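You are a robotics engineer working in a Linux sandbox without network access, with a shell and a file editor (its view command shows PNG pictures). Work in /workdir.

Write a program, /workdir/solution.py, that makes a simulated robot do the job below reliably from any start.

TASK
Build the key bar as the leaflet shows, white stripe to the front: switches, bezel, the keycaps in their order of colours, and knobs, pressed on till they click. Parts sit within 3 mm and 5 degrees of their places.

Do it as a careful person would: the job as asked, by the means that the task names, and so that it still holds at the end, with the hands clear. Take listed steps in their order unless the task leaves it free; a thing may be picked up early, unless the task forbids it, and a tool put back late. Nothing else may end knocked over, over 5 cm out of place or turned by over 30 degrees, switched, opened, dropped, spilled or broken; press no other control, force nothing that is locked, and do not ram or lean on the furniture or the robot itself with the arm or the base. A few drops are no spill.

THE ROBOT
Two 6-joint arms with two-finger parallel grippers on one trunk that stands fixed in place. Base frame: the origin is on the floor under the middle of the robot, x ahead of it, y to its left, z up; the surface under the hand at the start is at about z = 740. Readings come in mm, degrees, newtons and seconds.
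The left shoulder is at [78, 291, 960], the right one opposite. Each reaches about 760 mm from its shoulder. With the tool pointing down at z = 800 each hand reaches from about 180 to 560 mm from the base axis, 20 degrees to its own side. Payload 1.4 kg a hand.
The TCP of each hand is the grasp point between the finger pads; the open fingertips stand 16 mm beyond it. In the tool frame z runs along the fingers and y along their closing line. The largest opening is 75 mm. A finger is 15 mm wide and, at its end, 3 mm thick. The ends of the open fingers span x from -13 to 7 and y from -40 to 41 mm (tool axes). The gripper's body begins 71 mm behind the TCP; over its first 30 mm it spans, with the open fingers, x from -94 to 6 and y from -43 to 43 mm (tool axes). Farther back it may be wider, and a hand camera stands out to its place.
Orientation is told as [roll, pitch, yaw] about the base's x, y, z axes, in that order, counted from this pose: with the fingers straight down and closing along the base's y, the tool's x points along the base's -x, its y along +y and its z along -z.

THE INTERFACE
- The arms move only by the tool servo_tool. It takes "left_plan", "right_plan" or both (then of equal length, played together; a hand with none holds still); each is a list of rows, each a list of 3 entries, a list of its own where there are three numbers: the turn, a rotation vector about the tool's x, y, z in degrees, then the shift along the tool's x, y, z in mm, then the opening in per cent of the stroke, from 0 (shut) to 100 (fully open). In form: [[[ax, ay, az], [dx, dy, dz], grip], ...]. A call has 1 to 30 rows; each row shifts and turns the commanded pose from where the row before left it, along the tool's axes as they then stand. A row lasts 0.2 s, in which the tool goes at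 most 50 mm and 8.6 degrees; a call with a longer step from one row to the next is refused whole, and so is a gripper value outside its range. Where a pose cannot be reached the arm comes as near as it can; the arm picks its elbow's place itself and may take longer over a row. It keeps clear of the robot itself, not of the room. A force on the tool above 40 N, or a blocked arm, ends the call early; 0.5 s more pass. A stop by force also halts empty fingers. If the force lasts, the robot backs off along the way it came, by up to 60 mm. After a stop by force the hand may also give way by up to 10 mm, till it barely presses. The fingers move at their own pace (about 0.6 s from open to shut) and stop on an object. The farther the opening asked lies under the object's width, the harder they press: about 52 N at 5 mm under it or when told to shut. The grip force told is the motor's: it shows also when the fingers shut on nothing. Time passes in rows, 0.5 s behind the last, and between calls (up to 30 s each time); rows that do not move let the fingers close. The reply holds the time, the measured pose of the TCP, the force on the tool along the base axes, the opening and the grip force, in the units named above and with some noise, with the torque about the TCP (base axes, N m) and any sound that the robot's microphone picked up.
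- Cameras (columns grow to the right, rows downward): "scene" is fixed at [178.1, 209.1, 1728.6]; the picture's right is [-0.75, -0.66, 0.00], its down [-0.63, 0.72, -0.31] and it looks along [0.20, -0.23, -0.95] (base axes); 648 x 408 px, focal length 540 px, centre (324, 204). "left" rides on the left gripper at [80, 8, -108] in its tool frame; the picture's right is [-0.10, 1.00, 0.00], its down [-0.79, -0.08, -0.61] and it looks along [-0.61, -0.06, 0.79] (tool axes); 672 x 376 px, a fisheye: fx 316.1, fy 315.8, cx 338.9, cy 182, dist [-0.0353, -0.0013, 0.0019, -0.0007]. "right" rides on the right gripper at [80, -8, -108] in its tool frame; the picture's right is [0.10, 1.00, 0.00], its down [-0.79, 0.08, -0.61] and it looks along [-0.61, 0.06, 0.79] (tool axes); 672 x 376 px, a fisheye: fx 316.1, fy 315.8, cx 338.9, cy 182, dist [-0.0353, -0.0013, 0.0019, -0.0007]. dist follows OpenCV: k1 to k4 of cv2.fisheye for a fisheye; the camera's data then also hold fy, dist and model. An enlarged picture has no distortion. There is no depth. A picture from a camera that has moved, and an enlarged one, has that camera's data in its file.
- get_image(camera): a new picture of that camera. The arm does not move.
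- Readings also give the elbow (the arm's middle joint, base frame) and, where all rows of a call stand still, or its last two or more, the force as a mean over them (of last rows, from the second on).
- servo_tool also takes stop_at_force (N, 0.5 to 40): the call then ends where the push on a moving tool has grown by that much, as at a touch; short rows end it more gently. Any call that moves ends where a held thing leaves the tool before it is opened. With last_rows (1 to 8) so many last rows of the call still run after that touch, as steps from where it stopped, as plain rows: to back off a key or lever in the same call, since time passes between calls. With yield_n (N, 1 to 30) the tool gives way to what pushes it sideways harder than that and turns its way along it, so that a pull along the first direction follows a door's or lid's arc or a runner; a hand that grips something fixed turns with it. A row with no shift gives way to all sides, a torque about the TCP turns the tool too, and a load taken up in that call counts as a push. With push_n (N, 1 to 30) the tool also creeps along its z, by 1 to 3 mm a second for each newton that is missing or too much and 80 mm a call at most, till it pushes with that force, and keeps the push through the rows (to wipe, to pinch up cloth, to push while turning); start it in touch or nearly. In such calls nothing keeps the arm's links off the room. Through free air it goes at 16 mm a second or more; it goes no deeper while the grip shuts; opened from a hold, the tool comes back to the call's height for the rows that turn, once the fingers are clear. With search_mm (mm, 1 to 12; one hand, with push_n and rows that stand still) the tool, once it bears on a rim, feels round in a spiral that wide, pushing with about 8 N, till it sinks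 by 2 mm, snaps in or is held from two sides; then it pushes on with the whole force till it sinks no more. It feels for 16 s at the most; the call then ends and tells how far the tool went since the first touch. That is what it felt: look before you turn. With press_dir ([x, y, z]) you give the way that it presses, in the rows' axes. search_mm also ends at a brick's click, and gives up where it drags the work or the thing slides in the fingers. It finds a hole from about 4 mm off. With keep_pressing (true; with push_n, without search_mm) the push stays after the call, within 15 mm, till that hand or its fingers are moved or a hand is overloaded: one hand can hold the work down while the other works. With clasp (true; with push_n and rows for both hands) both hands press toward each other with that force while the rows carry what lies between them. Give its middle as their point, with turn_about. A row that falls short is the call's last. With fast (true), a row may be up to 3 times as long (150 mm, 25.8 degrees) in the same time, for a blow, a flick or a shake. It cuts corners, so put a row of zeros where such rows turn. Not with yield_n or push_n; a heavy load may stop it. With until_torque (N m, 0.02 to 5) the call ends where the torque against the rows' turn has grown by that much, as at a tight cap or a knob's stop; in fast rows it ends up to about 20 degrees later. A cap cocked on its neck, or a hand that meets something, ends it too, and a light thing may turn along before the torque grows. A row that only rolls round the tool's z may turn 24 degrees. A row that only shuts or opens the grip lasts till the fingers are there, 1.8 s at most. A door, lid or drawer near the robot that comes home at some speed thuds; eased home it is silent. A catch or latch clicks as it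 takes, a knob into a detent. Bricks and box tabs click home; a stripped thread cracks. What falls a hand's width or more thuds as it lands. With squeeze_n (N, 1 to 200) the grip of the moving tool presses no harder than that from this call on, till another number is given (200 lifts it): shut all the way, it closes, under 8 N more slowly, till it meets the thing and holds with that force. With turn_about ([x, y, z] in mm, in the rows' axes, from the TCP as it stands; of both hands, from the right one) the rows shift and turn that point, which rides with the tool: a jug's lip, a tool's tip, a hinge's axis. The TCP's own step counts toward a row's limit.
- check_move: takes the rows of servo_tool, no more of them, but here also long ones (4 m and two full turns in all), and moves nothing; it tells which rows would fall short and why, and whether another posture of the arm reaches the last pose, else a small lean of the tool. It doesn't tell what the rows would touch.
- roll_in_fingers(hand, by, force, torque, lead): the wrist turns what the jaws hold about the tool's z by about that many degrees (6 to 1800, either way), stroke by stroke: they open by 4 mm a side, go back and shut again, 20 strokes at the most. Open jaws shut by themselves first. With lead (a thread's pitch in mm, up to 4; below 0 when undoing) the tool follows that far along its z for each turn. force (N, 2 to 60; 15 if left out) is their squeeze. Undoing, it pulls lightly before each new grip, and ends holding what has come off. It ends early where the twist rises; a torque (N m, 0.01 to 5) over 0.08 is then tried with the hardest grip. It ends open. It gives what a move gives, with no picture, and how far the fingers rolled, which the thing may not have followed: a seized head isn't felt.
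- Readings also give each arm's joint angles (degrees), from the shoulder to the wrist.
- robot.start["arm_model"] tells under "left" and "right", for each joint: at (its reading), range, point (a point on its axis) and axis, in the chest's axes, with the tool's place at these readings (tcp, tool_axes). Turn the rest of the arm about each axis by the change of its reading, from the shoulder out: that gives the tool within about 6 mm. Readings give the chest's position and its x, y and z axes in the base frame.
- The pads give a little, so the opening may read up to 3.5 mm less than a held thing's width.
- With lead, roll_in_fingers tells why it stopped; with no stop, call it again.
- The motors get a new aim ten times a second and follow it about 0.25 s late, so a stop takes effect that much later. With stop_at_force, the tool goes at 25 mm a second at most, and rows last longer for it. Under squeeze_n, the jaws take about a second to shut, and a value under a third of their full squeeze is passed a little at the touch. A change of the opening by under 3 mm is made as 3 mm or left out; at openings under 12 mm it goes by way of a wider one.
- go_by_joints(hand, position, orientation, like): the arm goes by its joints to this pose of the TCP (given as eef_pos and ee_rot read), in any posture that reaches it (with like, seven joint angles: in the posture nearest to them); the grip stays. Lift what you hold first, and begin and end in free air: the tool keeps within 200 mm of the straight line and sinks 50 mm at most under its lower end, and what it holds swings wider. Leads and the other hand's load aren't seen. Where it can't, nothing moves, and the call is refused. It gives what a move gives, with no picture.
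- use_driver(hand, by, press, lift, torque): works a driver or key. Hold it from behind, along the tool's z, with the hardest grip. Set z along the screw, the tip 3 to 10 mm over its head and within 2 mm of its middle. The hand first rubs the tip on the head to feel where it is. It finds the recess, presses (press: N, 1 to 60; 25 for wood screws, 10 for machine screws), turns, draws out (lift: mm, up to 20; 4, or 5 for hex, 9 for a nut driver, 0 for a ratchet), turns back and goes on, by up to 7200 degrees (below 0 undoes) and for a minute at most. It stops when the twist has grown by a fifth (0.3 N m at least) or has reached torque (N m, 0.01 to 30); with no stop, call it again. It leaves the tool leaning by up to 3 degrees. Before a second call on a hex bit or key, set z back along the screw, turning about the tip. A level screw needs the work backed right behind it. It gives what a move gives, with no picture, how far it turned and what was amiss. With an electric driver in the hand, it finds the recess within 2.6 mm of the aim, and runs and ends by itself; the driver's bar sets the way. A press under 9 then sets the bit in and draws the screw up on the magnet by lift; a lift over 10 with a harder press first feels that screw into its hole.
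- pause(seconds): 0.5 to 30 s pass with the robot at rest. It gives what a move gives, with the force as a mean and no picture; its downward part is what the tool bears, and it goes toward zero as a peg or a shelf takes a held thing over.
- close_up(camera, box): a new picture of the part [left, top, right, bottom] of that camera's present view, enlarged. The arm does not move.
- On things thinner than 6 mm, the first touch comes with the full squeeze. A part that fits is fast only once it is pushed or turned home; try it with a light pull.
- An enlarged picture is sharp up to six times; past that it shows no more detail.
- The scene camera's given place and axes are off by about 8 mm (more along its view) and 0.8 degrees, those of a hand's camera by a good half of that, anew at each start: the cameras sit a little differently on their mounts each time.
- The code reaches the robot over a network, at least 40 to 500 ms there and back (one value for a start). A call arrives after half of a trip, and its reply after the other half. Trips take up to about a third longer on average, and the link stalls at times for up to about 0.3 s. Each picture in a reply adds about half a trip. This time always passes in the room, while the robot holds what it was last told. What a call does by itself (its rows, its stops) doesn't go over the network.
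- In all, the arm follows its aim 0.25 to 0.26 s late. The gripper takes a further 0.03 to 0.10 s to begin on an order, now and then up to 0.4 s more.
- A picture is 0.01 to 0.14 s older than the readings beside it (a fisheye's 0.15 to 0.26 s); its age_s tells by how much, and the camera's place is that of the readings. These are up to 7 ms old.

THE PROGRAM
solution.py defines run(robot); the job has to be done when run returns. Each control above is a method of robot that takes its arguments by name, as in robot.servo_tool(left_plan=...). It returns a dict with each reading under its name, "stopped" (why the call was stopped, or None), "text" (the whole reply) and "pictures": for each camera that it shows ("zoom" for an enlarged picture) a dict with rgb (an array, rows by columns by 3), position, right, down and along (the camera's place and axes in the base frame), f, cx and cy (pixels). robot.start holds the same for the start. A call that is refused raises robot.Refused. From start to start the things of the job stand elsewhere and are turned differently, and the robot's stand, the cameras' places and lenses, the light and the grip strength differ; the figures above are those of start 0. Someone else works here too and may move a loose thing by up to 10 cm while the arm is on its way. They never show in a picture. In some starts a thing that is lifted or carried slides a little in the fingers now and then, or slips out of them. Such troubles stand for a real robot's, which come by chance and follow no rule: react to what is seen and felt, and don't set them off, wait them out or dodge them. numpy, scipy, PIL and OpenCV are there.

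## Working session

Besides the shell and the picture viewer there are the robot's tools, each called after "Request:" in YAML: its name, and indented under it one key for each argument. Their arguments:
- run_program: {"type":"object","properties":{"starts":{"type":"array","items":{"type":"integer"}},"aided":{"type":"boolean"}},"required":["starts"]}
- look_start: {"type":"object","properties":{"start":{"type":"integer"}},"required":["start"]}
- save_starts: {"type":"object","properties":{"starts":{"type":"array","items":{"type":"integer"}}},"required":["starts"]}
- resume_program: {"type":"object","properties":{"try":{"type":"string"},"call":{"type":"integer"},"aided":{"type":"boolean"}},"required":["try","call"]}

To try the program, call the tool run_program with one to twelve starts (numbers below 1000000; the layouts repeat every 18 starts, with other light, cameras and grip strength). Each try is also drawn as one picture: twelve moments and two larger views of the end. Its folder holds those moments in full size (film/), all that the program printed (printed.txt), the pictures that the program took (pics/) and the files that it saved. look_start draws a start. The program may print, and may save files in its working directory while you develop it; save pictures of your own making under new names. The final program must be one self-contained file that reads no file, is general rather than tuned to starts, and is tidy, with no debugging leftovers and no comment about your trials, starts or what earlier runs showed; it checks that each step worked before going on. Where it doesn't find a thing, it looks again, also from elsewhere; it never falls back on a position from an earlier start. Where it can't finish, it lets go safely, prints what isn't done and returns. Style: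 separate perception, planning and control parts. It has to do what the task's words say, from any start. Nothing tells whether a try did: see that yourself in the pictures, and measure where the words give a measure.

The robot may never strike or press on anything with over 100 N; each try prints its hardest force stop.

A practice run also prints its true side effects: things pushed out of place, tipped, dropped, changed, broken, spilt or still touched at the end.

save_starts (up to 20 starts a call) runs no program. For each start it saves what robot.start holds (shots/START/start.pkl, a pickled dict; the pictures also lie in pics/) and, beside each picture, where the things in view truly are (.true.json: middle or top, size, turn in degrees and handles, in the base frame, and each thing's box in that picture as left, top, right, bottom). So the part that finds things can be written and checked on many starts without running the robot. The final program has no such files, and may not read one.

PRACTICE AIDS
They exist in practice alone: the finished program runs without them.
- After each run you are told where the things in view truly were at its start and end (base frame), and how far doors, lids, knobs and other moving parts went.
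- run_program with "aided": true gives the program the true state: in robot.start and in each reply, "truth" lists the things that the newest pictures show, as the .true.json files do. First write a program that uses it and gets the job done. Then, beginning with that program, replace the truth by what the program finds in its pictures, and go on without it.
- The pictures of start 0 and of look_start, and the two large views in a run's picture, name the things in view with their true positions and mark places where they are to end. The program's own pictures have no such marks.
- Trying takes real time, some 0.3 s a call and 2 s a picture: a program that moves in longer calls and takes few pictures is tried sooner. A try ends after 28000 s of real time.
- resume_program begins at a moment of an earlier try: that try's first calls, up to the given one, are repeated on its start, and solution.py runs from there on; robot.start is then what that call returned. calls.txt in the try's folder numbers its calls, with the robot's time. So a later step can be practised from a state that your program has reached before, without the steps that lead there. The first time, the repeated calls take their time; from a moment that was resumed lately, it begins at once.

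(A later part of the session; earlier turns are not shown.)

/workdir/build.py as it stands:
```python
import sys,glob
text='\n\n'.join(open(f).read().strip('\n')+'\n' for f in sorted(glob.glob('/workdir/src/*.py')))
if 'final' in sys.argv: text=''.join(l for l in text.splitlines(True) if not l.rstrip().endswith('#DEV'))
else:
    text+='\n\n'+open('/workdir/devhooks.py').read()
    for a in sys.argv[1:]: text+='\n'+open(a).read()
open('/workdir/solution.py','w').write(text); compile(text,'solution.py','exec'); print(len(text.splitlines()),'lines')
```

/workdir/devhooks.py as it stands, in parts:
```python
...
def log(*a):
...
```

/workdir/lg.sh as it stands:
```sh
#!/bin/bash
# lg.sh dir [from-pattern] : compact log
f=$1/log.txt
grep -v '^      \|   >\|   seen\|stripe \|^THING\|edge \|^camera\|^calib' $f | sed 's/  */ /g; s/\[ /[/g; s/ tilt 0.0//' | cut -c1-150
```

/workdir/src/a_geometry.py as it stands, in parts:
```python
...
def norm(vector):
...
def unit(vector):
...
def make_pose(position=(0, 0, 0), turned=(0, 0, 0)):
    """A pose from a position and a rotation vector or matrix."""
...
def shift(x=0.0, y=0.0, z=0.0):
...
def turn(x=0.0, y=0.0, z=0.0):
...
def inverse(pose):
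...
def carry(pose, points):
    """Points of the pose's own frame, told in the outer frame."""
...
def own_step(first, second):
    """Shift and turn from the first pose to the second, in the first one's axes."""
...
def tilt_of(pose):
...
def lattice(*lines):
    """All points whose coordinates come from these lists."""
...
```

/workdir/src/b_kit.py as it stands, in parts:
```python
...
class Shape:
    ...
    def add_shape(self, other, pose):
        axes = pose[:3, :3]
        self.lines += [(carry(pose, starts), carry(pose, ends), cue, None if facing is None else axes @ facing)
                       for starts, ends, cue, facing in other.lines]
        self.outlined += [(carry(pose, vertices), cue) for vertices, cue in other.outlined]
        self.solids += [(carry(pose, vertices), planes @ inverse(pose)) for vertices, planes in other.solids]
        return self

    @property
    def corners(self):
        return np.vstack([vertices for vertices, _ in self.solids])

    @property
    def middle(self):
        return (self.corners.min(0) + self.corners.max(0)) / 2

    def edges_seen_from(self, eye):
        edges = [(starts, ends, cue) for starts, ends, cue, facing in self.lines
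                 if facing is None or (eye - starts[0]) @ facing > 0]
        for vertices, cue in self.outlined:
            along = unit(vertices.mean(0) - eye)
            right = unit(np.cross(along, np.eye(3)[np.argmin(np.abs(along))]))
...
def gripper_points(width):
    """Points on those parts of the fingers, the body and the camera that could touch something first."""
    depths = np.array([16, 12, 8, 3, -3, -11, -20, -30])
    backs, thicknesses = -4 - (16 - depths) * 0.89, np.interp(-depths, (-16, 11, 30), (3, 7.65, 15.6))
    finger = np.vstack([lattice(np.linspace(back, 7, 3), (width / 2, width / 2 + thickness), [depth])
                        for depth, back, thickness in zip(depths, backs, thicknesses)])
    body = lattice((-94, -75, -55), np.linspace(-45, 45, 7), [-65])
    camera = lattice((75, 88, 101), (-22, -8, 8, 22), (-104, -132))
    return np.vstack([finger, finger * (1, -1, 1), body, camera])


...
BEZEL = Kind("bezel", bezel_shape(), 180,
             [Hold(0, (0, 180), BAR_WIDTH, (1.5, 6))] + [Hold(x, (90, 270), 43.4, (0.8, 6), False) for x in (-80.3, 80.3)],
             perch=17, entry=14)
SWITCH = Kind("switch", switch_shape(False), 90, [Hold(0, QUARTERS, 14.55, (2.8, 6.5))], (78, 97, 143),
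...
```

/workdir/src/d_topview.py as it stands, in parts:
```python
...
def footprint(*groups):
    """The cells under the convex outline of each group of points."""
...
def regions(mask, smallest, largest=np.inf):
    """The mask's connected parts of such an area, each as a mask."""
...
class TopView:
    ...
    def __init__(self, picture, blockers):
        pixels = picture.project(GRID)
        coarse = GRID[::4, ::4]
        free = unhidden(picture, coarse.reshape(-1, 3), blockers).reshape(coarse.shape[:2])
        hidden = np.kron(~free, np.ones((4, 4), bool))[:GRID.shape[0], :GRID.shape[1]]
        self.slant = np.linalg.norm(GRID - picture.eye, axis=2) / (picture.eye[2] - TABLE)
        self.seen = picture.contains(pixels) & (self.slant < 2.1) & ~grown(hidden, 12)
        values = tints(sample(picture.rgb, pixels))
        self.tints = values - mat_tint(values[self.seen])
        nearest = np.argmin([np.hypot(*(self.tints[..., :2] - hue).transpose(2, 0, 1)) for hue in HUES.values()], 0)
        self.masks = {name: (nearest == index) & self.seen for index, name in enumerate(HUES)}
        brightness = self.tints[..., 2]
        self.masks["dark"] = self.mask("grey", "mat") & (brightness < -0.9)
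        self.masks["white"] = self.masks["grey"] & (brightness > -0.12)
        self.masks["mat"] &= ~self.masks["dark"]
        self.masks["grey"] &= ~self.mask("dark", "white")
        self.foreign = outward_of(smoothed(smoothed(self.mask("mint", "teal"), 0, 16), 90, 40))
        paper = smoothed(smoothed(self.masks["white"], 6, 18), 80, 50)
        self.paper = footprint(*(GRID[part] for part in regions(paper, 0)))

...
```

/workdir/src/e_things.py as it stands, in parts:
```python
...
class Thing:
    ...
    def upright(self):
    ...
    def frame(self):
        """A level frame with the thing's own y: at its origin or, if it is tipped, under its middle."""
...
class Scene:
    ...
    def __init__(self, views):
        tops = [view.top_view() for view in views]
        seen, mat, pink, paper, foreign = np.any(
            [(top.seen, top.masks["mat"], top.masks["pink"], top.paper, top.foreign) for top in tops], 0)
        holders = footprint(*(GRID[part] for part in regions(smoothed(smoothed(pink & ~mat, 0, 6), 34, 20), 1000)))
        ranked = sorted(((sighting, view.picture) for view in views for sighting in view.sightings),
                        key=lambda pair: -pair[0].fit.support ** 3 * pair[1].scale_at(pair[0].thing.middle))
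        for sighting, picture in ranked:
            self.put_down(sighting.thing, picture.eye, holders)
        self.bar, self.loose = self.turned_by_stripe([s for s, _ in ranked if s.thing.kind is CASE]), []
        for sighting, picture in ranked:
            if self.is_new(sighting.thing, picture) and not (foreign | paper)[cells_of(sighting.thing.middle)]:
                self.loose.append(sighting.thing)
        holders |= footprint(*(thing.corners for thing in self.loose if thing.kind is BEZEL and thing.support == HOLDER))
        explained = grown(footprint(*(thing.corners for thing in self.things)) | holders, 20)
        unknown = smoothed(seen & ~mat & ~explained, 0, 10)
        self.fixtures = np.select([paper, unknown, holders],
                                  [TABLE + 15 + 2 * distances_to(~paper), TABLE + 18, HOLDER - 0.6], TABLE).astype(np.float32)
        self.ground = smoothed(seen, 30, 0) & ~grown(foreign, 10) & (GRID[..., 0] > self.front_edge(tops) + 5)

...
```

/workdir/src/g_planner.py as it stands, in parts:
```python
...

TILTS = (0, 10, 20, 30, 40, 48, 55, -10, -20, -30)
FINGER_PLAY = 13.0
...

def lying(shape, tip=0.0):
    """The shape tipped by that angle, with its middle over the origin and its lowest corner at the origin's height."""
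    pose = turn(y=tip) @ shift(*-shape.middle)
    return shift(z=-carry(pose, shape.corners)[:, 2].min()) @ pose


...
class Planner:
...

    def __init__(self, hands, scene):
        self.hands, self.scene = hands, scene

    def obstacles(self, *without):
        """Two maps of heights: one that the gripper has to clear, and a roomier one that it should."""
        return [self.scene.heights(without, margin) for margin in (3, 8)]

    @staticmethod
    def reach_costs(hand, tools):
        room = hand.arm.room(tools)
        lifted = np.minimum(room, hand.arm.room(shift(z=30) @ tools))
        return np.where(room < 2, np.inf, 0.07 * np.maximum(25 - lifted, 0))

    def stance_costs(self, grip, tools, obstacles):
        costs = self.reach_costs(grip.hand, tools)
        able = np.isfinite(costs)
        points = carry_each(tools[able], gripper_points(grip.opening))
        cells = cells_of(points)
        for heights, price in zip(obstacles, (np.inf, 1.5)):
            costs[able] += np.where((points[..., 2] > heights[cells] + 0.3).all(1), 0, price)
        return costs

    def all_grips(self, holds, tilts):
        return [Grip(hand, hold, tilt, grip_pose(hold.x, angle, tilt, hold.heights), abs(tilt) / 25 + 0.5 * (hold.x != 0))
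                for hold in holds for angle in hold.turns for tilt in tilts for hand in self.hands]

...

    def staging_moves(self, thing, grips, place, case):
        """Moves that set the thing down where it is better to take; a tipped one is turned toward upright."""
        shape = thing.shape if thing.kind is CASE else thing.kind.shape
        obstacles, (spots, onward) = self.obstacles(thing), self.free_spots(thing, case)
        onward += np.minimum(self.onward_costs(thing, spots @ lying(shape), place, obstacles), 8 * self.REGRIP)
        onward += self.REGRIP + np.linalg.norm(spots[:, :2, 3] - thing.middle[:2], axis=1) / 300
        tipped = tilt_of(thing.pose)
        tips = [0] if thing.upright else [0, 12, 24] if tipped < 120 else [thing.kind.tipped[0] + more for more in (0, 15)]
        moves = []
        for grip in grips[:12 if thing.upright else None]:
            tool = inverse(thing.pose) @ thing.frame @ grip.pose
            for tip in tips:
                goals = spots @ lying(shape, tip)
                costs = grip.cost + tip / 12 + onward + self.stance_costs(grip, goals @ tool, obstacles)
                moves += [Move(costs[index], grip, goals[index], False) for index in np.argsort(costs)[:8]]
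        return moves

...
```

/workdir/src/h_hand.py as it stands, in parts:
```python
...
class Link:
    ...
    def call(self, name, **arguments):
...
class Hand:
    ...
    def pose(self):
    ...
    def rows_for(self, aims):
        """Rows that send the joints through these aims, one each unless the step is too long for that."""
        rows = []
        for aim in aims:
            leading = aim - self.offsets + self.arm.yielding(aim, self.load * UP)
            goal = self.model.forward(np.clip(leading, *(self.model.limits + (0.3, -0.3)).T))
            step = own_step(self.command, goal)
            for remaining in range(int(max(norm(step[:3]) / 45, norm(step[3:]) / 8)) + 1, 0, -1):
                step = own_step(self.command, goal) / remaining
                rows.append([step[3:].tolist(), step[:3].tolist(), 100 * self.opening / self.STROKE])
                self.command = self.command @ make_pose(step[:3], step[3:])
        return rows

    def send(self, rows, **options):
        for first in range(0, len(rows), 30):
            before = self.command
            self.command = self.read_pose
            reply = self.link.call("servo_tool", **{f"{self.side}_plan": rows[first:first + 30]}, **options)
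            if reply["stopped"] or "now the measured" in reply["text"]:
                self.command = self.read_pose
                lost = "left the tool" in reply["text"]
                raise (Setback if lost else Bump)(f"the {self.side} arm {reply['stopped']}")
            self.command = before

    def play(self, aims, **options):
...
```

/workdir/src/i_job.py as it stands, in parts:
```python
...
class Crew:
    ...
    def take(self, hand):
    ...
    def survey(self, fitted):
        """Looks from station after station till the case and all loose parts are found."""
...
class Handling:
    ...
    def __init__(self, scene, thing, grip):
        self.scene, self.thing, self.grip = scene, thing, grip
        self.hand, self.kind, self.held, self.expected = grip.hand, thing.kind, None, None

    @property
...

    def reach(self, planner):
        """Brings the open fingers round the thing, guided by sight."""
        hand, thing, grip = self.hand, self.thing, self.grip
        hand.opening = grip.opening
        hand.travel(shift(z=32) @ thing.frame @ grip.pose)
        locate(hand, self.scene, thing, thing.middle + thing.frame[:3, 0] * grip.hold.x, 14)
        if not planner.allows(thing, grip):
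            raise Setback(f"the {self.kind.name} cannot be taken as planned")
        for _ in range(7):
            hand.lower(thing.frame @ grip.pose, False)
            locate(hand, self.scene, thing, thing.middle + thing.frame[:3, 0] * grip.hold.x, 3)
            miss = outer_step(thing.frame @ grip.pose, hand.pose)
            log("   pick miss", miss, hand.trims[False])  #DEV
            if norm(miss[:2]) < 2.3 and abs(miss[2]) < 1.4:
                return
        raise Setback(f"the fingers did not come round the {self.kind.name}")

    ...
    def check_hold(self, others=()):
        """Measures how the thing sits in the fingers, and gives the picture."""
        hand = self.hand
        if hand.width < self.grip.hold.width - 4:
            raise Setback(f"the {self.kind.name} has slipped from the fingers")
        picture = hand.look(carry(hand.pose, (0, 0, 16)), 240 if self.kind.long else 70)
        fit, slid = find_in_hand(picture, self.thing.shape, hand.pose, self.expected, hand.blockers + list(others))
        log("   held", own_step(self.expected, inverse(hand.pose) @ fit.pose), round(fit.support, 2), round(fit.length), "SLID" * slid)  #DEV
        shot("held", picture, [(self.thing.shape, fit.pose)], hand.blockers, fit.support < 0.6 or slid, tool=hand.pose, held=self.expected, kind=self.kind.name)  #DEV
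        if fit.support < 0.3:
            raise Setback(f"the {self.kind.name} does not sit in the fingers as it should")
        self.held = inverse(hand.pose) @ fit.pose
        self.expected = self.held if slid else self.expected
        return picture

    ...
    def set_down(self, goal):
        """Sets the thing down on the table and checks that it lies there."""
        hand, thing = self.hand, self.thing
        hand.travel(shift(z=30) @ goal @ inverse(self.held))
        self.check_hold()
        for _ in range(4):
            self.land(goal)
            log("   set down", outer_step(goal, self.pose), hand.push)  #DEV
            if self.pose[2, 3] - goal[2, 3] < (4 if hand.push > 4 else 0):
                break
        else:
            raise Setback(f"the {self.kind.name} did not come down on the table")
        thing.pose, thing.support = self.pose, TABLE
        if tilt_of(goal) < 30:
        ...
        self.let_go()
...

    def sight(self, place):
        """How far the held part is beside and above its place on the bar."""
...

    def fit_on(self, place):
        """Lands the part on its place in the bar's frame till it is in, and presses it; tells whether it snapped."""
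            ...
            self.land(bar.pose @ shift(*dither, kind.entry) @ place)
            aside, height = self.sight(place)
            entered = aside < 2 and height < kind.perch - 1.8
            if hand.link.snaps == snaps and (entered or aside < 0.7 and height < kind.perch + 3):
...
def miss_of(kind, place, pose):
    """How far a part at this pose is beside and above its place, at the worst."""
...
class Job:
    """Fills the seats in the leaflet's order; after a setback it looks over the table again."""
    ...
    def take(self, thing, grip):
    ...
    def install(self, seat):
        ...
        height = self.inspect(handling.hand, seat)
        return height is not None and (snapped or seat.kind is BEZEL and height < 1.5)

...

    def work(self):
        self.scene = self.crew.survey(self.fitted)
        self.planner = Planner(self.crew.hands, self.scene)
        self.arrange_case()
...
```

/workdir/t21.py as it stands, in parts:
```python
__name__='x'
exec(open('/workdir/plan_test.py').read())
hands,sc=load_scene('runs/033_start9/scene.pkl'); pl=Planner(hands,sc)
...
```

```bash
cd /workdir; cat > ed.py <<'E'
def sub(path, old, new):
    path='/workdir/src/'+path; s=open(path).read()
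    assert s.count(old)==1, (s.count(old), old[:80])
    open(path,'w').write(s.replace(old,new))
E
python3 - <<'E'
import sys; sys.path.insert(0,'/workdir')
from ed import sub
sub('b_kit.py','''    camera = lattice((75, 88, 101), (-22, -8, 8, 22), (-104, -132))
''','''    camera = carry(shift(80, 0, -108) @ turn(y=-37.6), lattice((-12, 12), (-22, -8, 8, 22), (-24, 0)))
''')
sub('b_kit.py',"perch=17, entry=14)","perch=17, entry=14, proud=1.2)")
sub('g_planner.py','TILTS = (0, 10, 20, 30, 40, 48, 55, -10, -20, -30)','TILTS = (0, 10, 20, 30, 40, 48, 54, 57, 59, -10, -20, -30)')
sub('d_topview.py','for part in regions(paper, 0)))','for part in regions(paper, 3000)))')
sub('e_things.py','''        self.fixtures = np.select([paper, unknown, holders],''','''        paper &= ~footprint(*(thing.corners for thing in self.things))
        self.fixtures = np.select([paper, unknown, holders],''')
sub('h_hand.py','''        rows = []
        for aim in aims:''','''        rows, command = [], self.command
        for aim in aims:''')
sub('h_hand.py','''            step = own_step(self.command, goal)
''','''            step = own_step(command, goal)
''')
sub('h_hand.py','''own_step(self.command, goal) / remaining''','''own_step(command, goal) / remaining''')
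sub('h_hand.py','''                self.command = self.command @ make_pose(step[:3], step[3:])
''','''                command = command @ make_pose(step[:3], step[3:])
''')
sub('h_hand.py','''            before = self.command
            self.command = self.read_pose
            reply = self.link.call("servo_tool", **{f"{self.side}_plan": rows[first:first + 30]}, **options)
''','''            plan = rows[first:first + 30]
            reply = self.link.call("servo_tool", **{f"{self.side}_plan": plan}, **options)
''')
sub('h_hand.py','''            self.command = before
''','''            for turned, shifted, _ in plan:
                self.command = self.command @ make_pose(shifted, turned)
''')
sub('i_job.py','''< (4 if hand.push > 4 else 0):''','''< (4 if hand.push > 4 else 1.5):''')
sub('i_job.py','''        self.hand, self.kind, self.held, self.expected = grip.hand, thing.kind, None, None
''','''        self.hand, self.kind = grip.hand, thing.kind
        self.held = self.expected = None
        self.farther = 0.0
''')
sub('i_job.py','''    def reach(self, planner):''','''    @property
    def ray(self):
        """The line of sight to the held thing, in the tool's frame."""
        return unit(self.held[:3, 3] - self.hand.mount[:3, 3])

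    def reach(self, planner):''')
sub('i_job.py','''        self.expected = self.held if slid else self.expected
''','''        if slid:
            self.expected, self.farther = self.held, 0.0
        self.held = shift(*self.ray * self.farther) @ self.held
''')
sub('i_job.py','''    def fit_on(self, place):''','''    def feel_distance(self, place, height):
        """A picture hardly tells how far away a small part is; a part that rests at its perch does."""
        gap = height - self.kind.perch
        if not self.kind.long and abs(gap) < min(2.2, (self.kind.perch - self.kind.proud) / 2 + 0.2 * (gap > 0) * 9):
            step = np.clip(self.farther - 0.7 * gap / (self.hand.pose[:3, :3] @ self.ray)[2], -3, 4) - self.farther
            self.held, self.farther = shift(*self.ray * step) @ self.held, self.farther + step
            log("   farther", round(self.farther, 2))  #DEV
        return miss_of(self.kind, place, inverse(self.scene.bar.pose) @ self.pose)

    def fit_on(self, place):''')
sub('i_job.py','''            aside, height = self.sight(place)
            entered =''','''            aside, height = self.feel_distance(place, self.sight(place)[1])
            entered =''')
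sub('i_job.py','''seat.kind is BEZEL and height < 1.5)''','''seat.kind is BEZEL and height < 3.5)''')
sub('i_job.py','''    def work(self):
        self.scene = self.crew.survey(self.fitted)
''','''    def look_over_table(self):
        """If the case is not found as it was last known, the part last tried may be on it after all."""
        try:
            return self.crew.survey(self.fitted)
        except Setback:
            if not self.tried - set(self.fitted):
                raise
            return self.crew.survey(list(self.tried))

    def work(self):
        self.scene = self.look_over_table()
''')
sub('i_job.py','''        if not self.kind.long and abs(gap) < min(2.2, (self.kind.perch - self.kind.proud) / 2 + 0.2 * (gap > 0) * 9):
''','''        if not self.kind.long and -1 < gap < 2.5:
''')
E
cat >> devhooks.py <<'E'
try: Job.SETBACKS_PER_STEP=3
except NameError: pass
E
python3 t21.py | head -12; python3 plan_test.py runs/033_start9/scene.pkl | tail -14; grep -c "out of reach" runs/034_start1/log.txt; grep '^      ' runs/034_start1/log.txt | grep -o "\['.*" | cut -c1-100 | sort | uniq -c | sort -rn | head
```

```text
[736.01  20.74 752.6 ] yaw 84.1 tilt 0.0
[([737.0, 25.0, 756.0], -96.0)]
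right -80.3 55 [ 25.  88.  24.  18. 115.  19.] -20.3 room -20.3 -20.1 gap 1.4 [ 7.  28.2 16. ]
right -80.3 58 [ 26.  89.  24.  14. 116.  18.] -12.1 room -12.1 -11.4 gap 1.4 [ 7.  28.2 16. ]
right -80.3 61 [ 26.  90.  24.  10. 117.  17.] -4.9 room -4.9 -3.6 gap -5.8 [ 104.15  -22.   -119.69]
left 80.3 52 [ 19.  88.  24.  19. 101.   8.] -12.4 room -12.4 -12.7 gap 1.4 [  7.  -28.2  16. ]
left 80.3 55 [ 19.  89.  24.  15. 101.   7.] -3.2 room -3.2 -2.9 gap 1.4 [  7.  -28.2  16. ]
left 80.3 58 [ 19.  85.  33.   6. 102.   7.] 5.5 room 5.5 6.4 gap 1.4 [  7.  -28.2  16. ]
left 80.3 61 [ 19.  83.  42.  -3. 102.   6.] 13.2 room 13.2 14.7 gap -5.8 [ 104.15  -22.   -119.69]
[[-148.  173.]
 [ -88.  118.]
 [   2.  175.]
 t 4.9
  blue keycap    [412.11 -92.11 740.  ] yaw 105.3 tilt 0.0 right x 0 tilt 0 roll -68.0 cost 3.5 stage [468. -68. 740.] yaw 120.0 tilt 0.0
  case           [ 685.57 -261.7   760.  ] yaw 92.7 tilt 0.0 right x -80.0 tilt 40 roll -5.0 cost 7.6 stage [402. -68. 760.] yaw 105.0 tilt 0.0
  case           [402. -68. 760.] yaw 105.0 tilt 0.0 right x 0 tilt 0 roll 104.0 cost 0.8 LAST [ 390. -110.  760.] yaw -90.0 tilt 0.0
  switch         [495.62  53.49 752.3 ] yaw 97.7 tilt 0.0 left x 0 tilt 10 roll -50.0 cost 1.3 LAST [390.   -62.38 760.  ] yaw 90.0 tilt 0.0
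  switch         [500.81  17.18 752.3 ] yaw -172.4 tilt 0.0 right x 0 tilt 0 roll 114.0 cost 1.9 LAST [390.   -81.42 760.  ] yaw 0.0 tilt 0.0
  switch         [534.03  58.78 752.3 ] yaw -82.2 tilt 0.0 left x 0 tilt 20 roll 35.0 cost 4.1 LAST [ 390.   -100.47  760.  ] yaw 180.0 tilt 0.0
  switch         [540.81  -9.74 752.3 ] yaw 98.1 tilt 0.0 left x 0 tilt 40 roll -47.0 cost 5.2 stage [380.   64.  744.6] yaw 135.0 tilt 0.0
  switch         [380.   64.  744.6] yaw 135.0 tilt 0.0 right x 0 tilt 0 roll 89.0 cost 0.0 LAST [ 390.   -119.53  760.  ] yaw -90.0 tilt 0.0
  switch         [538.93  22.48 752.3 ] yaw -82.3 tilt 0.0 left x 0 tilt 30 roll 38.0 cost 4.7 stage [380.   64.  744.6] yaw -135.0 tilt 0.0
  switch         [380.   64.  744.6] yaw -135.0 tilt 0.0 right x 0 tilt 0 roll 89.0 cost 0.0 LAST [ 390.   -138.57  760.  ] yaw 0.0 tilt 0.0
  switch         [473.39 -12.13 748.25] yaw -49.2 tilt 93.8 left x 0 tilt 30 roll 26.0 cost 8.1 stage [379.22  63.22 746.76] yaw 45.0 tilt 24.0
  switch         [380.   64.  744.6] yaw 45.0 tilt 0.0 right x 0 tilt 0 roll 89.0 cost 0.0 LAST [ 390.   -157.62  760.  ] yaw 180.0 tilt 0.0
SETBACK no way was found to move the bezel
0
      6 ['heard: snap']
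```

```bash
cd /workdir; python3 - <<'E'
import sys; sys.path.insert(0,'/workdir')
from ed import sub
sub('g_planner.py','''def lying(shape, tip=0.0):
    """The shape tipped by that angle, with its middle over the origin and its lowest corner at the origin's height."""
    pose = turn(y=tip) @ shift(*-shape.middle)
''','''def lying(shape, tip=(0, 0, 0)):
    """The shape tipped by that turn, with its middle over the origin and its lowest corner at the origin's height."""
    pose = turn(*tip) @ shift(*-shape.middle)
''')
sub('g_planner.py','''        tipped = tilt_of(thing.pose)
        tips = [0] if thing.upright else [0, 12, 24] if tipped < 120 else [thing.kind.tipped[0] + more for more in (0, 15)]
''','')
sub('g_planner.py','''            for tip in tips:
                goals = spots @ lying(shape, tip)
                costs = grip.cost + tip / 12 +''','''            for tip in self.tips_for(thing, grip):
                goals = spots @ lying(shape, tip)
                costs = grip.cost + norm(tip) / 12 +''')
sub('g_planner.py','''    def staging_moves(self, thing, grips, place, case):
        """Moves that set the thing down where it is better to take; a tipped one is turned toward upright."""
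''','''    @staticmethod
    def tips_for(thing, grip):
        """How the thing may be tipped when it is let go: a little, or onto its side if it lies on its head."""
        if thing.upright:
            return [grip.pose[:3, 1] * angle for angle in ((0, 15) if grip.tilt > 35 else (0,))]
        angles = (0, 12, 24) if tilt_of(thing.pose) < 120 else thing.kind.tipped[0] + np.array([0, 15])
        return [(0, angle, 0) for angle in angles]

    def staging_moves(self, thing, grips, place, case):
        """Moves that set the thing down where it is better to take."""
''')
E
python3 plan_test.py runs/033_start9/scene.pkl | tail -14; python3 plan_test.py runs/034_start1/086_scene.pkl; python3 build.py
```

```text
  switch         [380.   64.  744.6] yaw -135.0 tilt 0.0 right x 0 tilt 0 roll 89.0 cost 0.0 LAST [ 390.   -138.57  760.  ] yaw 0.0 tilt 0.0
  switch         [473.39 -12.13 748.25] yaw -49.2 tilt 93.8 left x 0 tilt 30 roll 26.0 cost 8.1 stage [379.22  63.22 746.76] yaw 45.0 tilt 24.0
  switch         [380.   64.  744.6] yaw 45.0 tilt 0.0 right x 0 tilt 0 roll 89.0 cost 0.0 LAST [ 390.   -157.62  760.  ] yaw 180.0 tilt 0.0
  bezel          [736.01  20.74 752.6 ] yaw 84.1 tilt 0.0 left x 80.3 tilt 57 roll 7.0 cost 12.8 stage [555.66 129.41 746.21] yaw 150.0 tilt 15.0
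  bezel          [556. 130. 740.] yaw 150.0 tilt 0.0 left x 0 tilt 20 roll -10.0 cost 4.1 LAST [ 390. -110.  760.] yaw 90.0 tilt 0.0
  red keycap     [ 376.05 -254.47  740.  ] yaw -87.0 tilt 0.0 right x 0 tilt 0 roll 88.0 cost 0.0 LAST [390.   -62.38 766.6 ] yaw 90.0 tilt 0.0
  orange keycap  [ 442.45 -286.5   740.  ] yaw -118.5 tilt 0.0 right x 0 tilt 0 roll 28.0 cost 0.0 LAST [390.   -81.42 766.6 ] yaw 0.0 tilt 0.0
  yellow keycap  [ 479.95 -115.95  740.  ] yaw 99.7 tilt 0.0 right x 0 tilt 0 roll -70.0 cost 0.0 LAST [ 390.   -100.47  766.6 ] yaw 90.0 tilt 0.0
  green keycap   [ 517.91 -210.99  740.  ] yaw -170.7 tilt 0.0 right x 0 tilt 0 roll 87.0 cost 0.0 LAST [ 390.   -119.53  766.6 ] yaw 0.0 tilt 0.0
  blue keycap    [468. -68. 740.] yaw 120.0 tilt 0.0 right x 0 tilt 0 roll -85.0 cost 0.0 LAST [ 390.   -138.57  766.6 ] yaw 90.0 tilt 0.0
  white keycap   [ 448.99 -223.11  740.  ] yaw -156.5 tilt 0.0 right x 0 tilt 0 roll 72.0 cost 0.0 LAST [ 390.   -157.62  766.6 ] yaw 0.0 tilt 0.0
  knob           [ 578.75 -300.76  740.  ] yaw 157.8 tilt 0.0 right x 0 tilt 0 roll 93.0 cost 0.9 LAST [390.  -30.  766.7] yaw -15.0 tilt 0.0
  knob           [ 578.15 -235.85  740.  ] yaw 179.7 tilt 0.0 right x 0 tilt 0 roll -107.0 cost 1.0 LAST [ 390.  -190.   766.7] yaw 150.0 tilt 0.0
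 t 14.9
runs/034_start1/086_scene.pkl
work spot [350. -10. 760.] yaw -90.0 tilt 0.0 11.8 stay inf
 t 5.2
  case           [386.57 -56.89 760.  ] yaw -100.5 tilt 0.0 right x 0 tilt 0 roll -39.0 cost 0.0 LAST [350. -10. 760.] yaw -90.0 tilt 0.0
  switch         [464.96 152.12 752.3 ] yaw 33.3 tilt 0.0 left x 0 tilt 0 roll 49.0 cost 0.0 LAST [350.    37.62 760.  ] yaw -90.0 tilt 0.0
  switch         [446.99 183.74 752.3 ] yaw 33.5 tilt 0.0 left x 0 tilt 0 roll 46.0 cost 0.0 LAST [350.    18.58 760.  ] yaw -90.0 tilt 0.0
  switch         [426.68 213.65 752.3 ] yaw -146.6 tilt 0.0 left x 0 tilt 0 roll -39.0 cost 0.0 LAST [350.    -0.47 760.  ] yaw 180.0 tilt 0.0
  switch         [393.64 193.32 752.3 ] yaw 123.3 tilt 0.0 left x 0 tilt 0 roll -34.0 cost 0.0 LAST [350.   -19.52 760.  ] yaw 90.0 tilt 0.0
  switch         [411.5  160.62 752.3 ] yaw 122.9 tilt 0.0 left x 0 tilt 0 roll -32.0 cost 0.0 LAST [350.   -38.58 760.  ] yaw 90.0 tilt 0.0
  switch         [430.99 130.33 752.3 ] yaw -147.0 tilt 0.0 left x 0 tilt 0 roll -29.0 cost 0.2 LAST [350.   -57.62 760.  ] yaw 180.0 tilt 0.0
  bezel          [530.89 -17.48 752.6 ] yaw 97.0 tilt 0.0 right x -80.3 tilt 20 roll 16.0 cost 5.0 stage [446. -46. 740.] yaw 90.0 tilt 0.0
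  bezel          [446. -46. 740.] yaw 90.0 tilt 0.0 right x 0 tilt 0 roll -52.0 cost 0.0 LAST [350. -10. 760.] yaw 90.0 tilt 0.0
  red keycap     [ 475.59 -344.92  740.  ] yaw -170.9 tilt 0.0 right x 0 tilt 0 roll 69.0 cost 0.0 LAST [350.    37.62 766.6 ] yaw 0.0 tilt 0.0
  orange keycap  [ 529.3  -309.76  740.  ] yaw 178.3 tilt 0.0 right x 0 tilt 0 roll 85.0 cost 0.0 LAST [350.    18.58 766.6 ] yaw 0.0 tilt 0.0
  yellow keycap  [283.42 -83.07 740.  ] yaw -178.3 tilt 0.0 left x 0 tilt 0 roll -26.0 cost 0.0 LAST [350.    -0.47 766.6 ] yaw 180.0 tilt 0.0
  green keycap   [ 453.59 -209.34  740.  ] yaw -112.4 tilt 0.0 right x 0 tilt 0 roll -50.0 cost 0.0 LAST [350.   -19.52 766.6 ] yaw -90.0 tilt 0.0
  blue keycap    [ 405.61 -222.69  740.  ] yaw 151.1 tilt 0.0 right x 0 tilt 0 roll 38.0 cost 0.0 LAST [350.   -38.58 766.6 ] yaw -90.0 tilt 0.0
  white keycap   [ 318.7  -240.81  740.  ] yaw -87.3 tilt 0.0 right x 0 tilt 0 roll 91.0 cost 0.0 LAST [350.   -57.62 766.6 ] yaw 90.0 tilt 0.0
  knob           [ 473.8  -248.31  740.  ] yaw -177.9 tilt 0.0 right x 0 tilt 0 roll -36.0 cost 0.6 LAST [350.   70.  766.7] yaw -120.0 tilt 0.0
  knob           [ 535.   -232.87  740.  ] yaw -176.6 tilt 0.0 right x 0 tilt 0 roll 90.0 cost 0.0 LAST [350.  -90.  766.7] yaw 0.0 tilt 0.0
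 t 11.5
2041 lines
```

Request:
run_program:
  starts: [19,5,9]

```text
start 19: the program ran to its end; ended at 998 s after 748 calls; force stops 0; side effects: none; picture: runs/035_start19/film.png
truly, at the start (base frame, mm): key bar case middle [389.0, -55.0, 758.0], turned -101.0 degrees; wooden bezel middle [530.0, -17.0, 756.0], turned -83.0 degrees; key switch middle [397.0, 193.0, 755.0], turned -57.0 degrees; key switch middle [416.0, 163.0, 755.0], turned -57.0 degrees; key switch middle [436.0, 132.0, 755.0], turned -57.0 degrees; key switch middle [428.0, 213.0, 755.0], turned -57.0 degrees; key switch middle [448.0, 183.0, 755.0], turned -57.0 degrees; key switch middle [468.0, 153.0, 755.0], turned -57.0 degrees; red keycap middle [478.0, -342.0, 746.0], turned -171.0 degrees; orange keycap middle [530.0, -306.0, 746.0], turned -92.0 degrees; yellow keycap middle [286.0, -83.0, 746.0], turned -88.0 degrees; green keycap middle [454.0, -206.0, 746.0], turned -112.0 degrees; blue keycap middle [408.0, -221.0, 746.0], turned -119.0 degrees; white keycap middle [322.0, -238.0, 746.0], turned -87.0 degrees; black volume knob middle [476.0, -246.0, 748.0], turned -95.0 degrees; black volume knob middle [538.0, -231.0, 748.0], turned -74.0 degrees
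truly, at the end (base frame, mm): key bar case middle [350.0, -8.0, 758.0], turned -90.0 degrees; wooden bezel middle [349.0, -8.0, 763.0], turned -90.0 degrees; key switch middle [350.0, -17.0, 763.0], turned -90.0 degrees; key switch middle [350.0, -36.0, 763.0], turned -179.0 degrees; key switch middle [350.0, -55.0, 763.0], turned -90.0 degrees; key switch middle [349.0, 2.0, 763.0], turned -90.0 degrees; key switch middle [349.0, 21.0, 763.0], turned -90.0 degrees; key switch middle [349.0, 40.0, 763.0], turned -179.0 degrees; red keycap middle [349.0, 40.0, 773.0], turned 1.0 degrees; orange keycap middle [349.0, 21.0, 773.0], turned 91.0 degrees; yellow keycap middle [349.0, 2.0, 773.0], turned -90.0 degrees; green keycap middle [350.0, -17.0, 773.0], turned -89.0 degrees; blue keycap middle [350.0, -36.0, 773.0], turned 0.0 degrees; white keycap middle [350.0, -55.0, 773.0], turned 90.0 degrees; black volume knob middle [349.0, 72.0, 775.0], turned -27.0 degrees; black volume knob middle [448.0, -21.0, 751.0], turned -120.0 degrees
Setback: the green keycap is not on its seat.
Setback: the knob does not sit in the fingers as it should.
Setback: no way was found to move the knob.
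Setback: no way was found to move the knob.
Not done: knob

start 5: the program ran to its end; ended at 666 s after 486 calls; force stops 0; side effects: none; picture: runs/035_start5/film.png
truly, at the start (base frame, mm): key bar case middle [525.0, 18.0, 758.0], turned -107.0 degrees; wooden bezel middle [660.0, 197.0, 756.0], turned -97.0 degrees; key switch middle [479.0, 253.0, 755.0], turned -91.0 degrees; key switch middle [478.0, 217.0, 755.0], turned -91.0 degrees; key switch middle [477.0, 181.0, 755.0], turned -91.0 degrees; key switch middle [517.0, 253.0, 755.0], turned -91.0 degrees; key switch middle [516.0, 217.0, 755.0], turned -91.0 degrees; key switch middle [512.0, 150.0, 748.0], turned 67.0 degrees; red keycap middle [374.0, -76.0, 746.0], turned -100.0 degrees; orange keycap middle [588.0, -198.0, 746.0], turned -96.0 degrees; yellow keycap middle [389.0, -27.0, 746.0], turned -65.0 degrees; green keycap middle [396.0, -136.0, 746.0], turned -65.0 degrees; blue keycap middle [494.0, -128.0, 746.0], turned -116.0 degrees; white keycap middle [530.0, -223.0, 746.0], turned -134.0 degrees; black volume knob middle [637.0, -67.0, 748.0], turned -94.0 degrees; black volume knob middle [576.0, -246.0, 748.0], turned -66.0 degrees
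truly, at the end (base frame, mm): key bar case middle [383.0, 73.0, 758.0], turned -90.0 degrees; wooden bezel middle [384.0, 73.0, 763.0], turned -90.0 degrees; key switch middle [383.0, 101.0, 763.0], turned -89.0 degrees; key switch middle [383.0, 63.0, 763.0], turned -90.0 degrees; key switch middle [383.0, 120.0, 763.0], turned -90.0 degrees; key switch middle [383.0, 82.0, 763.0], turned -89.0 degrees; key switch middle [384.0, 44.0, 763.0], turned -90.0 degrees; key switch middle [384.0, 25.0, 763.0], turned 91.0 degrees; red keycap middle [383.0, 120.0, 773.0], turned -90.0 degrees; orange keycap middle [588.0, -198.0, 746.0], turned -96.0 degrees; yellow keycap middle [463.0, 46.0, 746.0], turned 151.0 degrees; green keycap middle [396.0, -136.0, 746.0], turned -65.0 degrees; blue keycap middle [494.0, -128.0, 746.0], turned -116.0 degrees; white keycap middle [530.0, -223.0, 746.0], turned -134.0 degrees; black volume knob middle [637.0, -67.0, 748.0], turned -94.0 degrees; black volume knob middle [576.0, -246.0, 748.0], turned -66.0 degrees
Setback: the orange keycap cannot be taken as planned.
Setback: the orange keycap cannot be taken as planned.
Setback: the orange keycap cannot be taken as planned.
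Not done: orange keycap, yellow keycap, green keycap, blue keycap, white keycap, knob, knob

start 9: the program ran to its end; ended at 387 s after 293 calls; force stops 0; side effects: keys case on the floor; picture: runs/035_start9/film.png
truly, at the start (base frame, mm): key bar case middle [688.0, -256.0, 758.0], turned 92.0 degrees; wooden bezel middle [737.0, 25.0, 756.0], turned -96.0 degrees; key switch middle [496.0, 60.0, 755.0], turned -82.0 degrees; key switch middle [501.0, 24.0, 755.0], turned -82.0 degrees; key switch middle [473.0, -6.0, 748.0], turned 79.0 degrees; key switch middle [533.0, 65.0, 755.0], turned -82.0 degrees; key switch middle [538.0, 30.0, 755.0], turned -82.0 degrees; key switch middle [543.0, -6.0, 755.0], turned -82.0 degrees; red keycap middle [379.0, -248.0, 746.0], turned -87.0 degrees; orange keycap middle [445.0, -280.0, 746.0], turned -118.0 degrees; yellow keycap middle [482.0, -112.0, 746.0], turned -80.0 degrees; green keycap middle [519.0, -204.0, 746.0], turned 99.0 degrees; blue keycap middle [415.0, -88.0, 746.0], turned -75.0 degrees; white keycap middle [453.0, -217.0, 746.0], turned -67.0 degrees; black volume knob middle [582.0, -230.0, 748.0], turned -125.0 degrees; black volume knob middle [582.0, -294.0, 748.0], turned -63.0 degrees
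truly, at the end (base frame, mm): wooden bezel middle [737.0, 25.0, 756.0], turned -96.0 degrees; key switch middle [496.0, 60.0, 755.0], turned -82.0 degrees; key switch middle [501.0, 24.0, 755.0], turned -82.0 degrees; key switch middle [473.0, -6.0, 748.0], turned 79.0 degrees; key switch middle [533.0, 65.0, 755.0], turned -82.0 degrees; key switch middle [538.0, 30.0, 755.0], turned -82.0 degrees; key switch middle [543.0, -6.0, 755.0], turned -82.0 degrees; red keycap middle [379.0, -248.0, 746.0], turned -87.0 degrees; orange keycap middle [445.0, -280.0, 746.0], turned -118.0 degrees; yellow keycap middle [482.0, -112.0, 746.0], turned -80.0 degrees; green keycap middle [519.0, -204.0, 746.0], turned 99.0 degrees; blue keycap middle [471.0, -64.0, 746.0], turned -60.0 degrees; white keycap middle [453.0, -217.0, 746.0], turned -67.0 degrees; black volume knob middle [582.0, -230.0, 748.0], turned -125.0 degrees; black volume knob middle [582.0, -294.0, 748.0], turned -63.0 degrees; black thumb nut middle [436.0, 395.0, 747.0], turned -90.0 degrees
Setback: the case is not where it was.
Setback: the case is not where it was.
Setback: the case and its stripe were not found.
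Not done: switch, switch, switch, switch, switch, switch, bezel, red keycap, orange keycap, yellow keycap, green keycap, blue keycap, white keycap, knob, knob
```

```bash
cd /workdir; for d in runs/035*; do echo $d; ./lg.sh $d | grep 'SEAT\|SETBACK' | awk '/^SEAT/{printf "%s@%d ", $2, $NF} /^SETBACK/{print; } END{print ""}'; done
```

```text
runs/035_start19
0@92 1@130 2@161 3@193 4@217 5@261 6@294 7@345 8@381 9@418 10@450 SETBACK the green keycap is not on its seat
10@633 11@652 12@681 13@719 14@749 SETBACK the knob does not sit in the fingers as it should
14@890 SETBACK no way was found to move the knob
14@981 SETBACK no way was found to move the knob

runs/035_start5
0@168 1@198 2@222 3@258 4@291 5@319 6@380 7@439 8@465 SETBACK the orange keycap cannot be taken as planned
8@588 SETBACK the orange keycap cannot be taken as planned
8@649 SETBACK the orange keycap cannot be taken as planned

runs/035_start9
SETBACK the case is not where it was
SETBACK the case is not where it was
```

```bash
cd /workdir; ./lg.sh runs/035_start9 | head -60; grep '^THING case' runs/035_start9/log.txt; ls runs/035_start9 | grep -v 'seen\|view' | tr '\n' ' '
```

```text
work spot [390. -110. 760.] yaw -90.0 26.5 stay inf
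TAKE blue keycap [411.23 -92.35 740. ] yaw 105.2 right x 0 tilt 0 joints [36.89 49.95 88.32 42.6 89.56 -68.34]
 located blue keycap [-1.86 0.74 0.63 0.02 -0.06 0.33] 1.0 81
 located blue keycap [1.24 -1.43 0.07 -0.41 -0.34 -0.37] 0.99 85
 pick miss [-0.48 2.35 2.53 0.24 -0.24 0.04] [-0.79 -0.27 -1.69]
 located blue keycap [0.21 -0.67 0.39 -0.47 0.14 0.1 ] 0.99 86
 pick miss [-2.47 0.3 0.38 0.1 -0.08 -0.26] [0.58 -0.82 -2.19]
 located blue keycap [-0.7 0.2 -0.4 -0.29 -0.1 -0.13] 0.99 88
 pick miss [-0.1 -0.71 -0.74 -0.07 0.18 -0.42] [1.23 -0.81 -1.45]
 held [0.19 0.01 -0.13 -0.3 0.08 0.18] 1.0 41 
 held [0.2 0.01 -0.14 -0.26 0.08 0.23] 1.0 41 
 set down [0.49 0.68 0.25 -0.11 -0.45 -0.05] 4.2
 located blue keycap [-2.65 -1. 1.79 -0.02 -0.07 -0.33] 1.0 82
PLAN 7.6 stage [402. -90. 760.] yaw 105.0
TAKE case [685.25 -261.57 760. ] yaw 92.7 right x -80.0 tilt 40 joints [-3.97 69.81 50.64 20.68 85.86 -5.3 ]
 located case [0.48 -1.19 1.5 0.07 -0.34 -0.51] 0.95 665
 located case [-0.66 0.65 -0.24 0.11 -0.11 0.19] 0.91 530
 pick miss [1.54 -1.04 2.46 0.1 -0.4 0.26] [0.41 -0.67 -2.94]
 located case [-0.07 0.31 -0.02 0.04 0. 0.2 ] 0.9 536
 pick miss [0.05 -1.05 1.59 0.09 -0.3 0.17] [0.18 -0.25 -3.99]
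 located case [-0.16 1.14 -0.18 0.02 0.03 0.03] 0.88 498
 pick miss [0.25 -1.09 -0.13 0.1 -0.4 0.13] [0.05 -0.32 -3.84]
 held [-0.13 -3.67 -0.73 -0.72 0.42 -2.13] 0.85 491 SLID
 held [-0.16 -4.52 0.12 -0.58 -0.06 -3.26] 0.79 484 SLID
 set down [7.88 -3.28 1.86 -0.27 -2.03 -0.53] -0.5
 set down [6.9 0.32 3.54 -0.19 -2.76 -0.86] 1.8
 set down [3.26 0.88 2.71 0.57 -2.79 -0.18] 3.2
 set down [-0.2 1.5 1.11 0.01 -3.01 0. ] 3.3
 located case [-9.2 -4.75 -0.7 -0.11 0.04 3.98] 0.09 63
SETBACK the case is not where it was
work spot [340. -40. 760.] yaw -90.0 22.1 stay inf
PLAN 0.0 last [340. -40. 760.] yaw -90.0
TAKE case [371.62 -108.22 760. ] yaw 128.6 right x 0 tilt 0 joints [25.84 40.96 104.74 35.2 89.73 77.19]
 located case [-2.19 4.76 -0.02 -0.36 -0.72 0.38] 0.9 647
 located case [0.62 -1.35 -0.32 -0.05 -0.11 -0.17] 0.92 557
 pick miss [-2.63 -0.2 -3.44 0.1 0.09 0.16] [1.69 -0.21 -1.4 ]
 located case [-0.02 0.04 0.34 -0.05 0.03 0. ] 0.91 553
 pick miss [-0.22 0.89 -1.19 0.1 0.09 0.16] [1.5 -0.83 -0.85]
 held [0.05 0. -0.04 0.13 -0.06 -0.12] 0.87 478 
 held [0.04 0.03 -0.09 0.13 -0.22 -0.15] 0.88 484 
 set down [-11.36 -3.16 1.03 -0.32 -0.37 0.18] 4.5
 located case [-9.01 4.23 -1.88 -0.07 -0.01 -0.05] 0.25 202
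SETBACK the case is not where it was
THING case [ 685.25 -261.57  760.  ] yaw 92.7 tilt 0.0 740.0
THING case [ 371.62 -108.22  760.  ] yaw 128.6 tilt 0.0 740.0
108_scene.png 109_scene.pkl 110_locate.jpg 111_locate.jpg 112_locate.jpg 113_locate.jpg 114_held.jpg 115_held.jpg 116_locate.jpg 117_locate.jpg 118_locate.jpg 119_locate.jpg 120_locate.jpg 121_held.jpg 121_held.pkl 122_held.jpg 122_held.pkl 123_locate.jpg 123_locate.pkl 182_scene.png 183_scene.pkl 184_locate.jpg 185_locate.jpg 186_locate.jpg 187_held.jpg 188_held.jpg 189_locate.jpg 189_locate.pkl 242_scene.png 243_scene.pkl 262_scene.png 263_scene.pkl calls.txt film film.png log.txt pics printed.txt solution.py 
```

```bash
cd /workdir; d=runs/035_start9; python3 mont.py view/b.png 4 0.55 $d/120_locate.jpg $d/121_held.jpg $d/122_held.jpg $d/123_locate.jpg $d/186_locate.jpg $d/188_held.jpg $d/189_locate.jpg $d/182_scene.png; awk '/188_held/{f=1} f' $d/log.txt | head -20 | cut -c1-220; grep -B8 '122_held' $d/log.txt | cut -c1-200
```

```text
   > 188_held
      264.4 r n9 [331.2 -37.3 759.8] F [-0. -0.  4.] w 48.0 
   set down [-11.36  -3.16   1.03  -0.32  -0.37   0.18] 4.5
      265.8 r n2 [330.5 -37.4 760. ] F [ 0.  0. -0.] w 58.1 ['heard: thud']
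      267.1 r n3 [330.2 -39.7 793.2] F [-1. -1. -0.] w 58.1 
   located case [-9.01  4.23 -1.88 -0.07 -0.01 -0.05] 0.25 202
   > 189_locate
SETBACK the case is not where it was
      268.9 r n2 [329.6 -40.7 791.9] F [ 0.  1. -1.] w 67.9 
      270.2 r n3 [327.9 -42.6 824.3] F [-1. -2. -1.] w 67.9 
      273.5 r n13 [ 300.1 -243.5 1002.4] F [ 0.  1. -1.] w 0.0 
   > 190_view
   seen [ 441.35 -287.8 ] 740.0 orange keycap -> orange keycap 1.0 84 0
   > 191_seen
   seen [467.38 -69.63] 740.0 blue keycap -> blue keycap 1.0 97 0
   > 192_seen
   seen [ 375.5 -256. ] 740.0 red keycap -> red keycap 1.0 79 1
   > 193_seen
   seen [ 515.  -212.5] 740.0 green keycap -> green keycap 1.0 94 1
   > 194_seen
   > 120_locate
   pick miss [ 0.25 -1.09 -0.13  0.1  -0.4   0.13] [ 0.05 -0.32 -3.84]
      143.8 r n2 [ 687.4 -338.6  779.1] F [ 0.  0. -1.] w 5.0 
      145.3 r n4 [ 676.8 -339.8  786.1] F [ 0. -0. -6.] w 5.3 
   held [-0.13 -3.67 -0.73 -0.72  0.42 -2.13] 0.85 491 SLID
   > 121_held
      149.3 r n15 [ 411.4 -170.4  796.8] F [ 1.  0. -4.] w 5.5 
   held [-0.16 -4.52  0.12 -0.58 -0.06 -3.26] 0.79 484 SLID
   > 122_held
```

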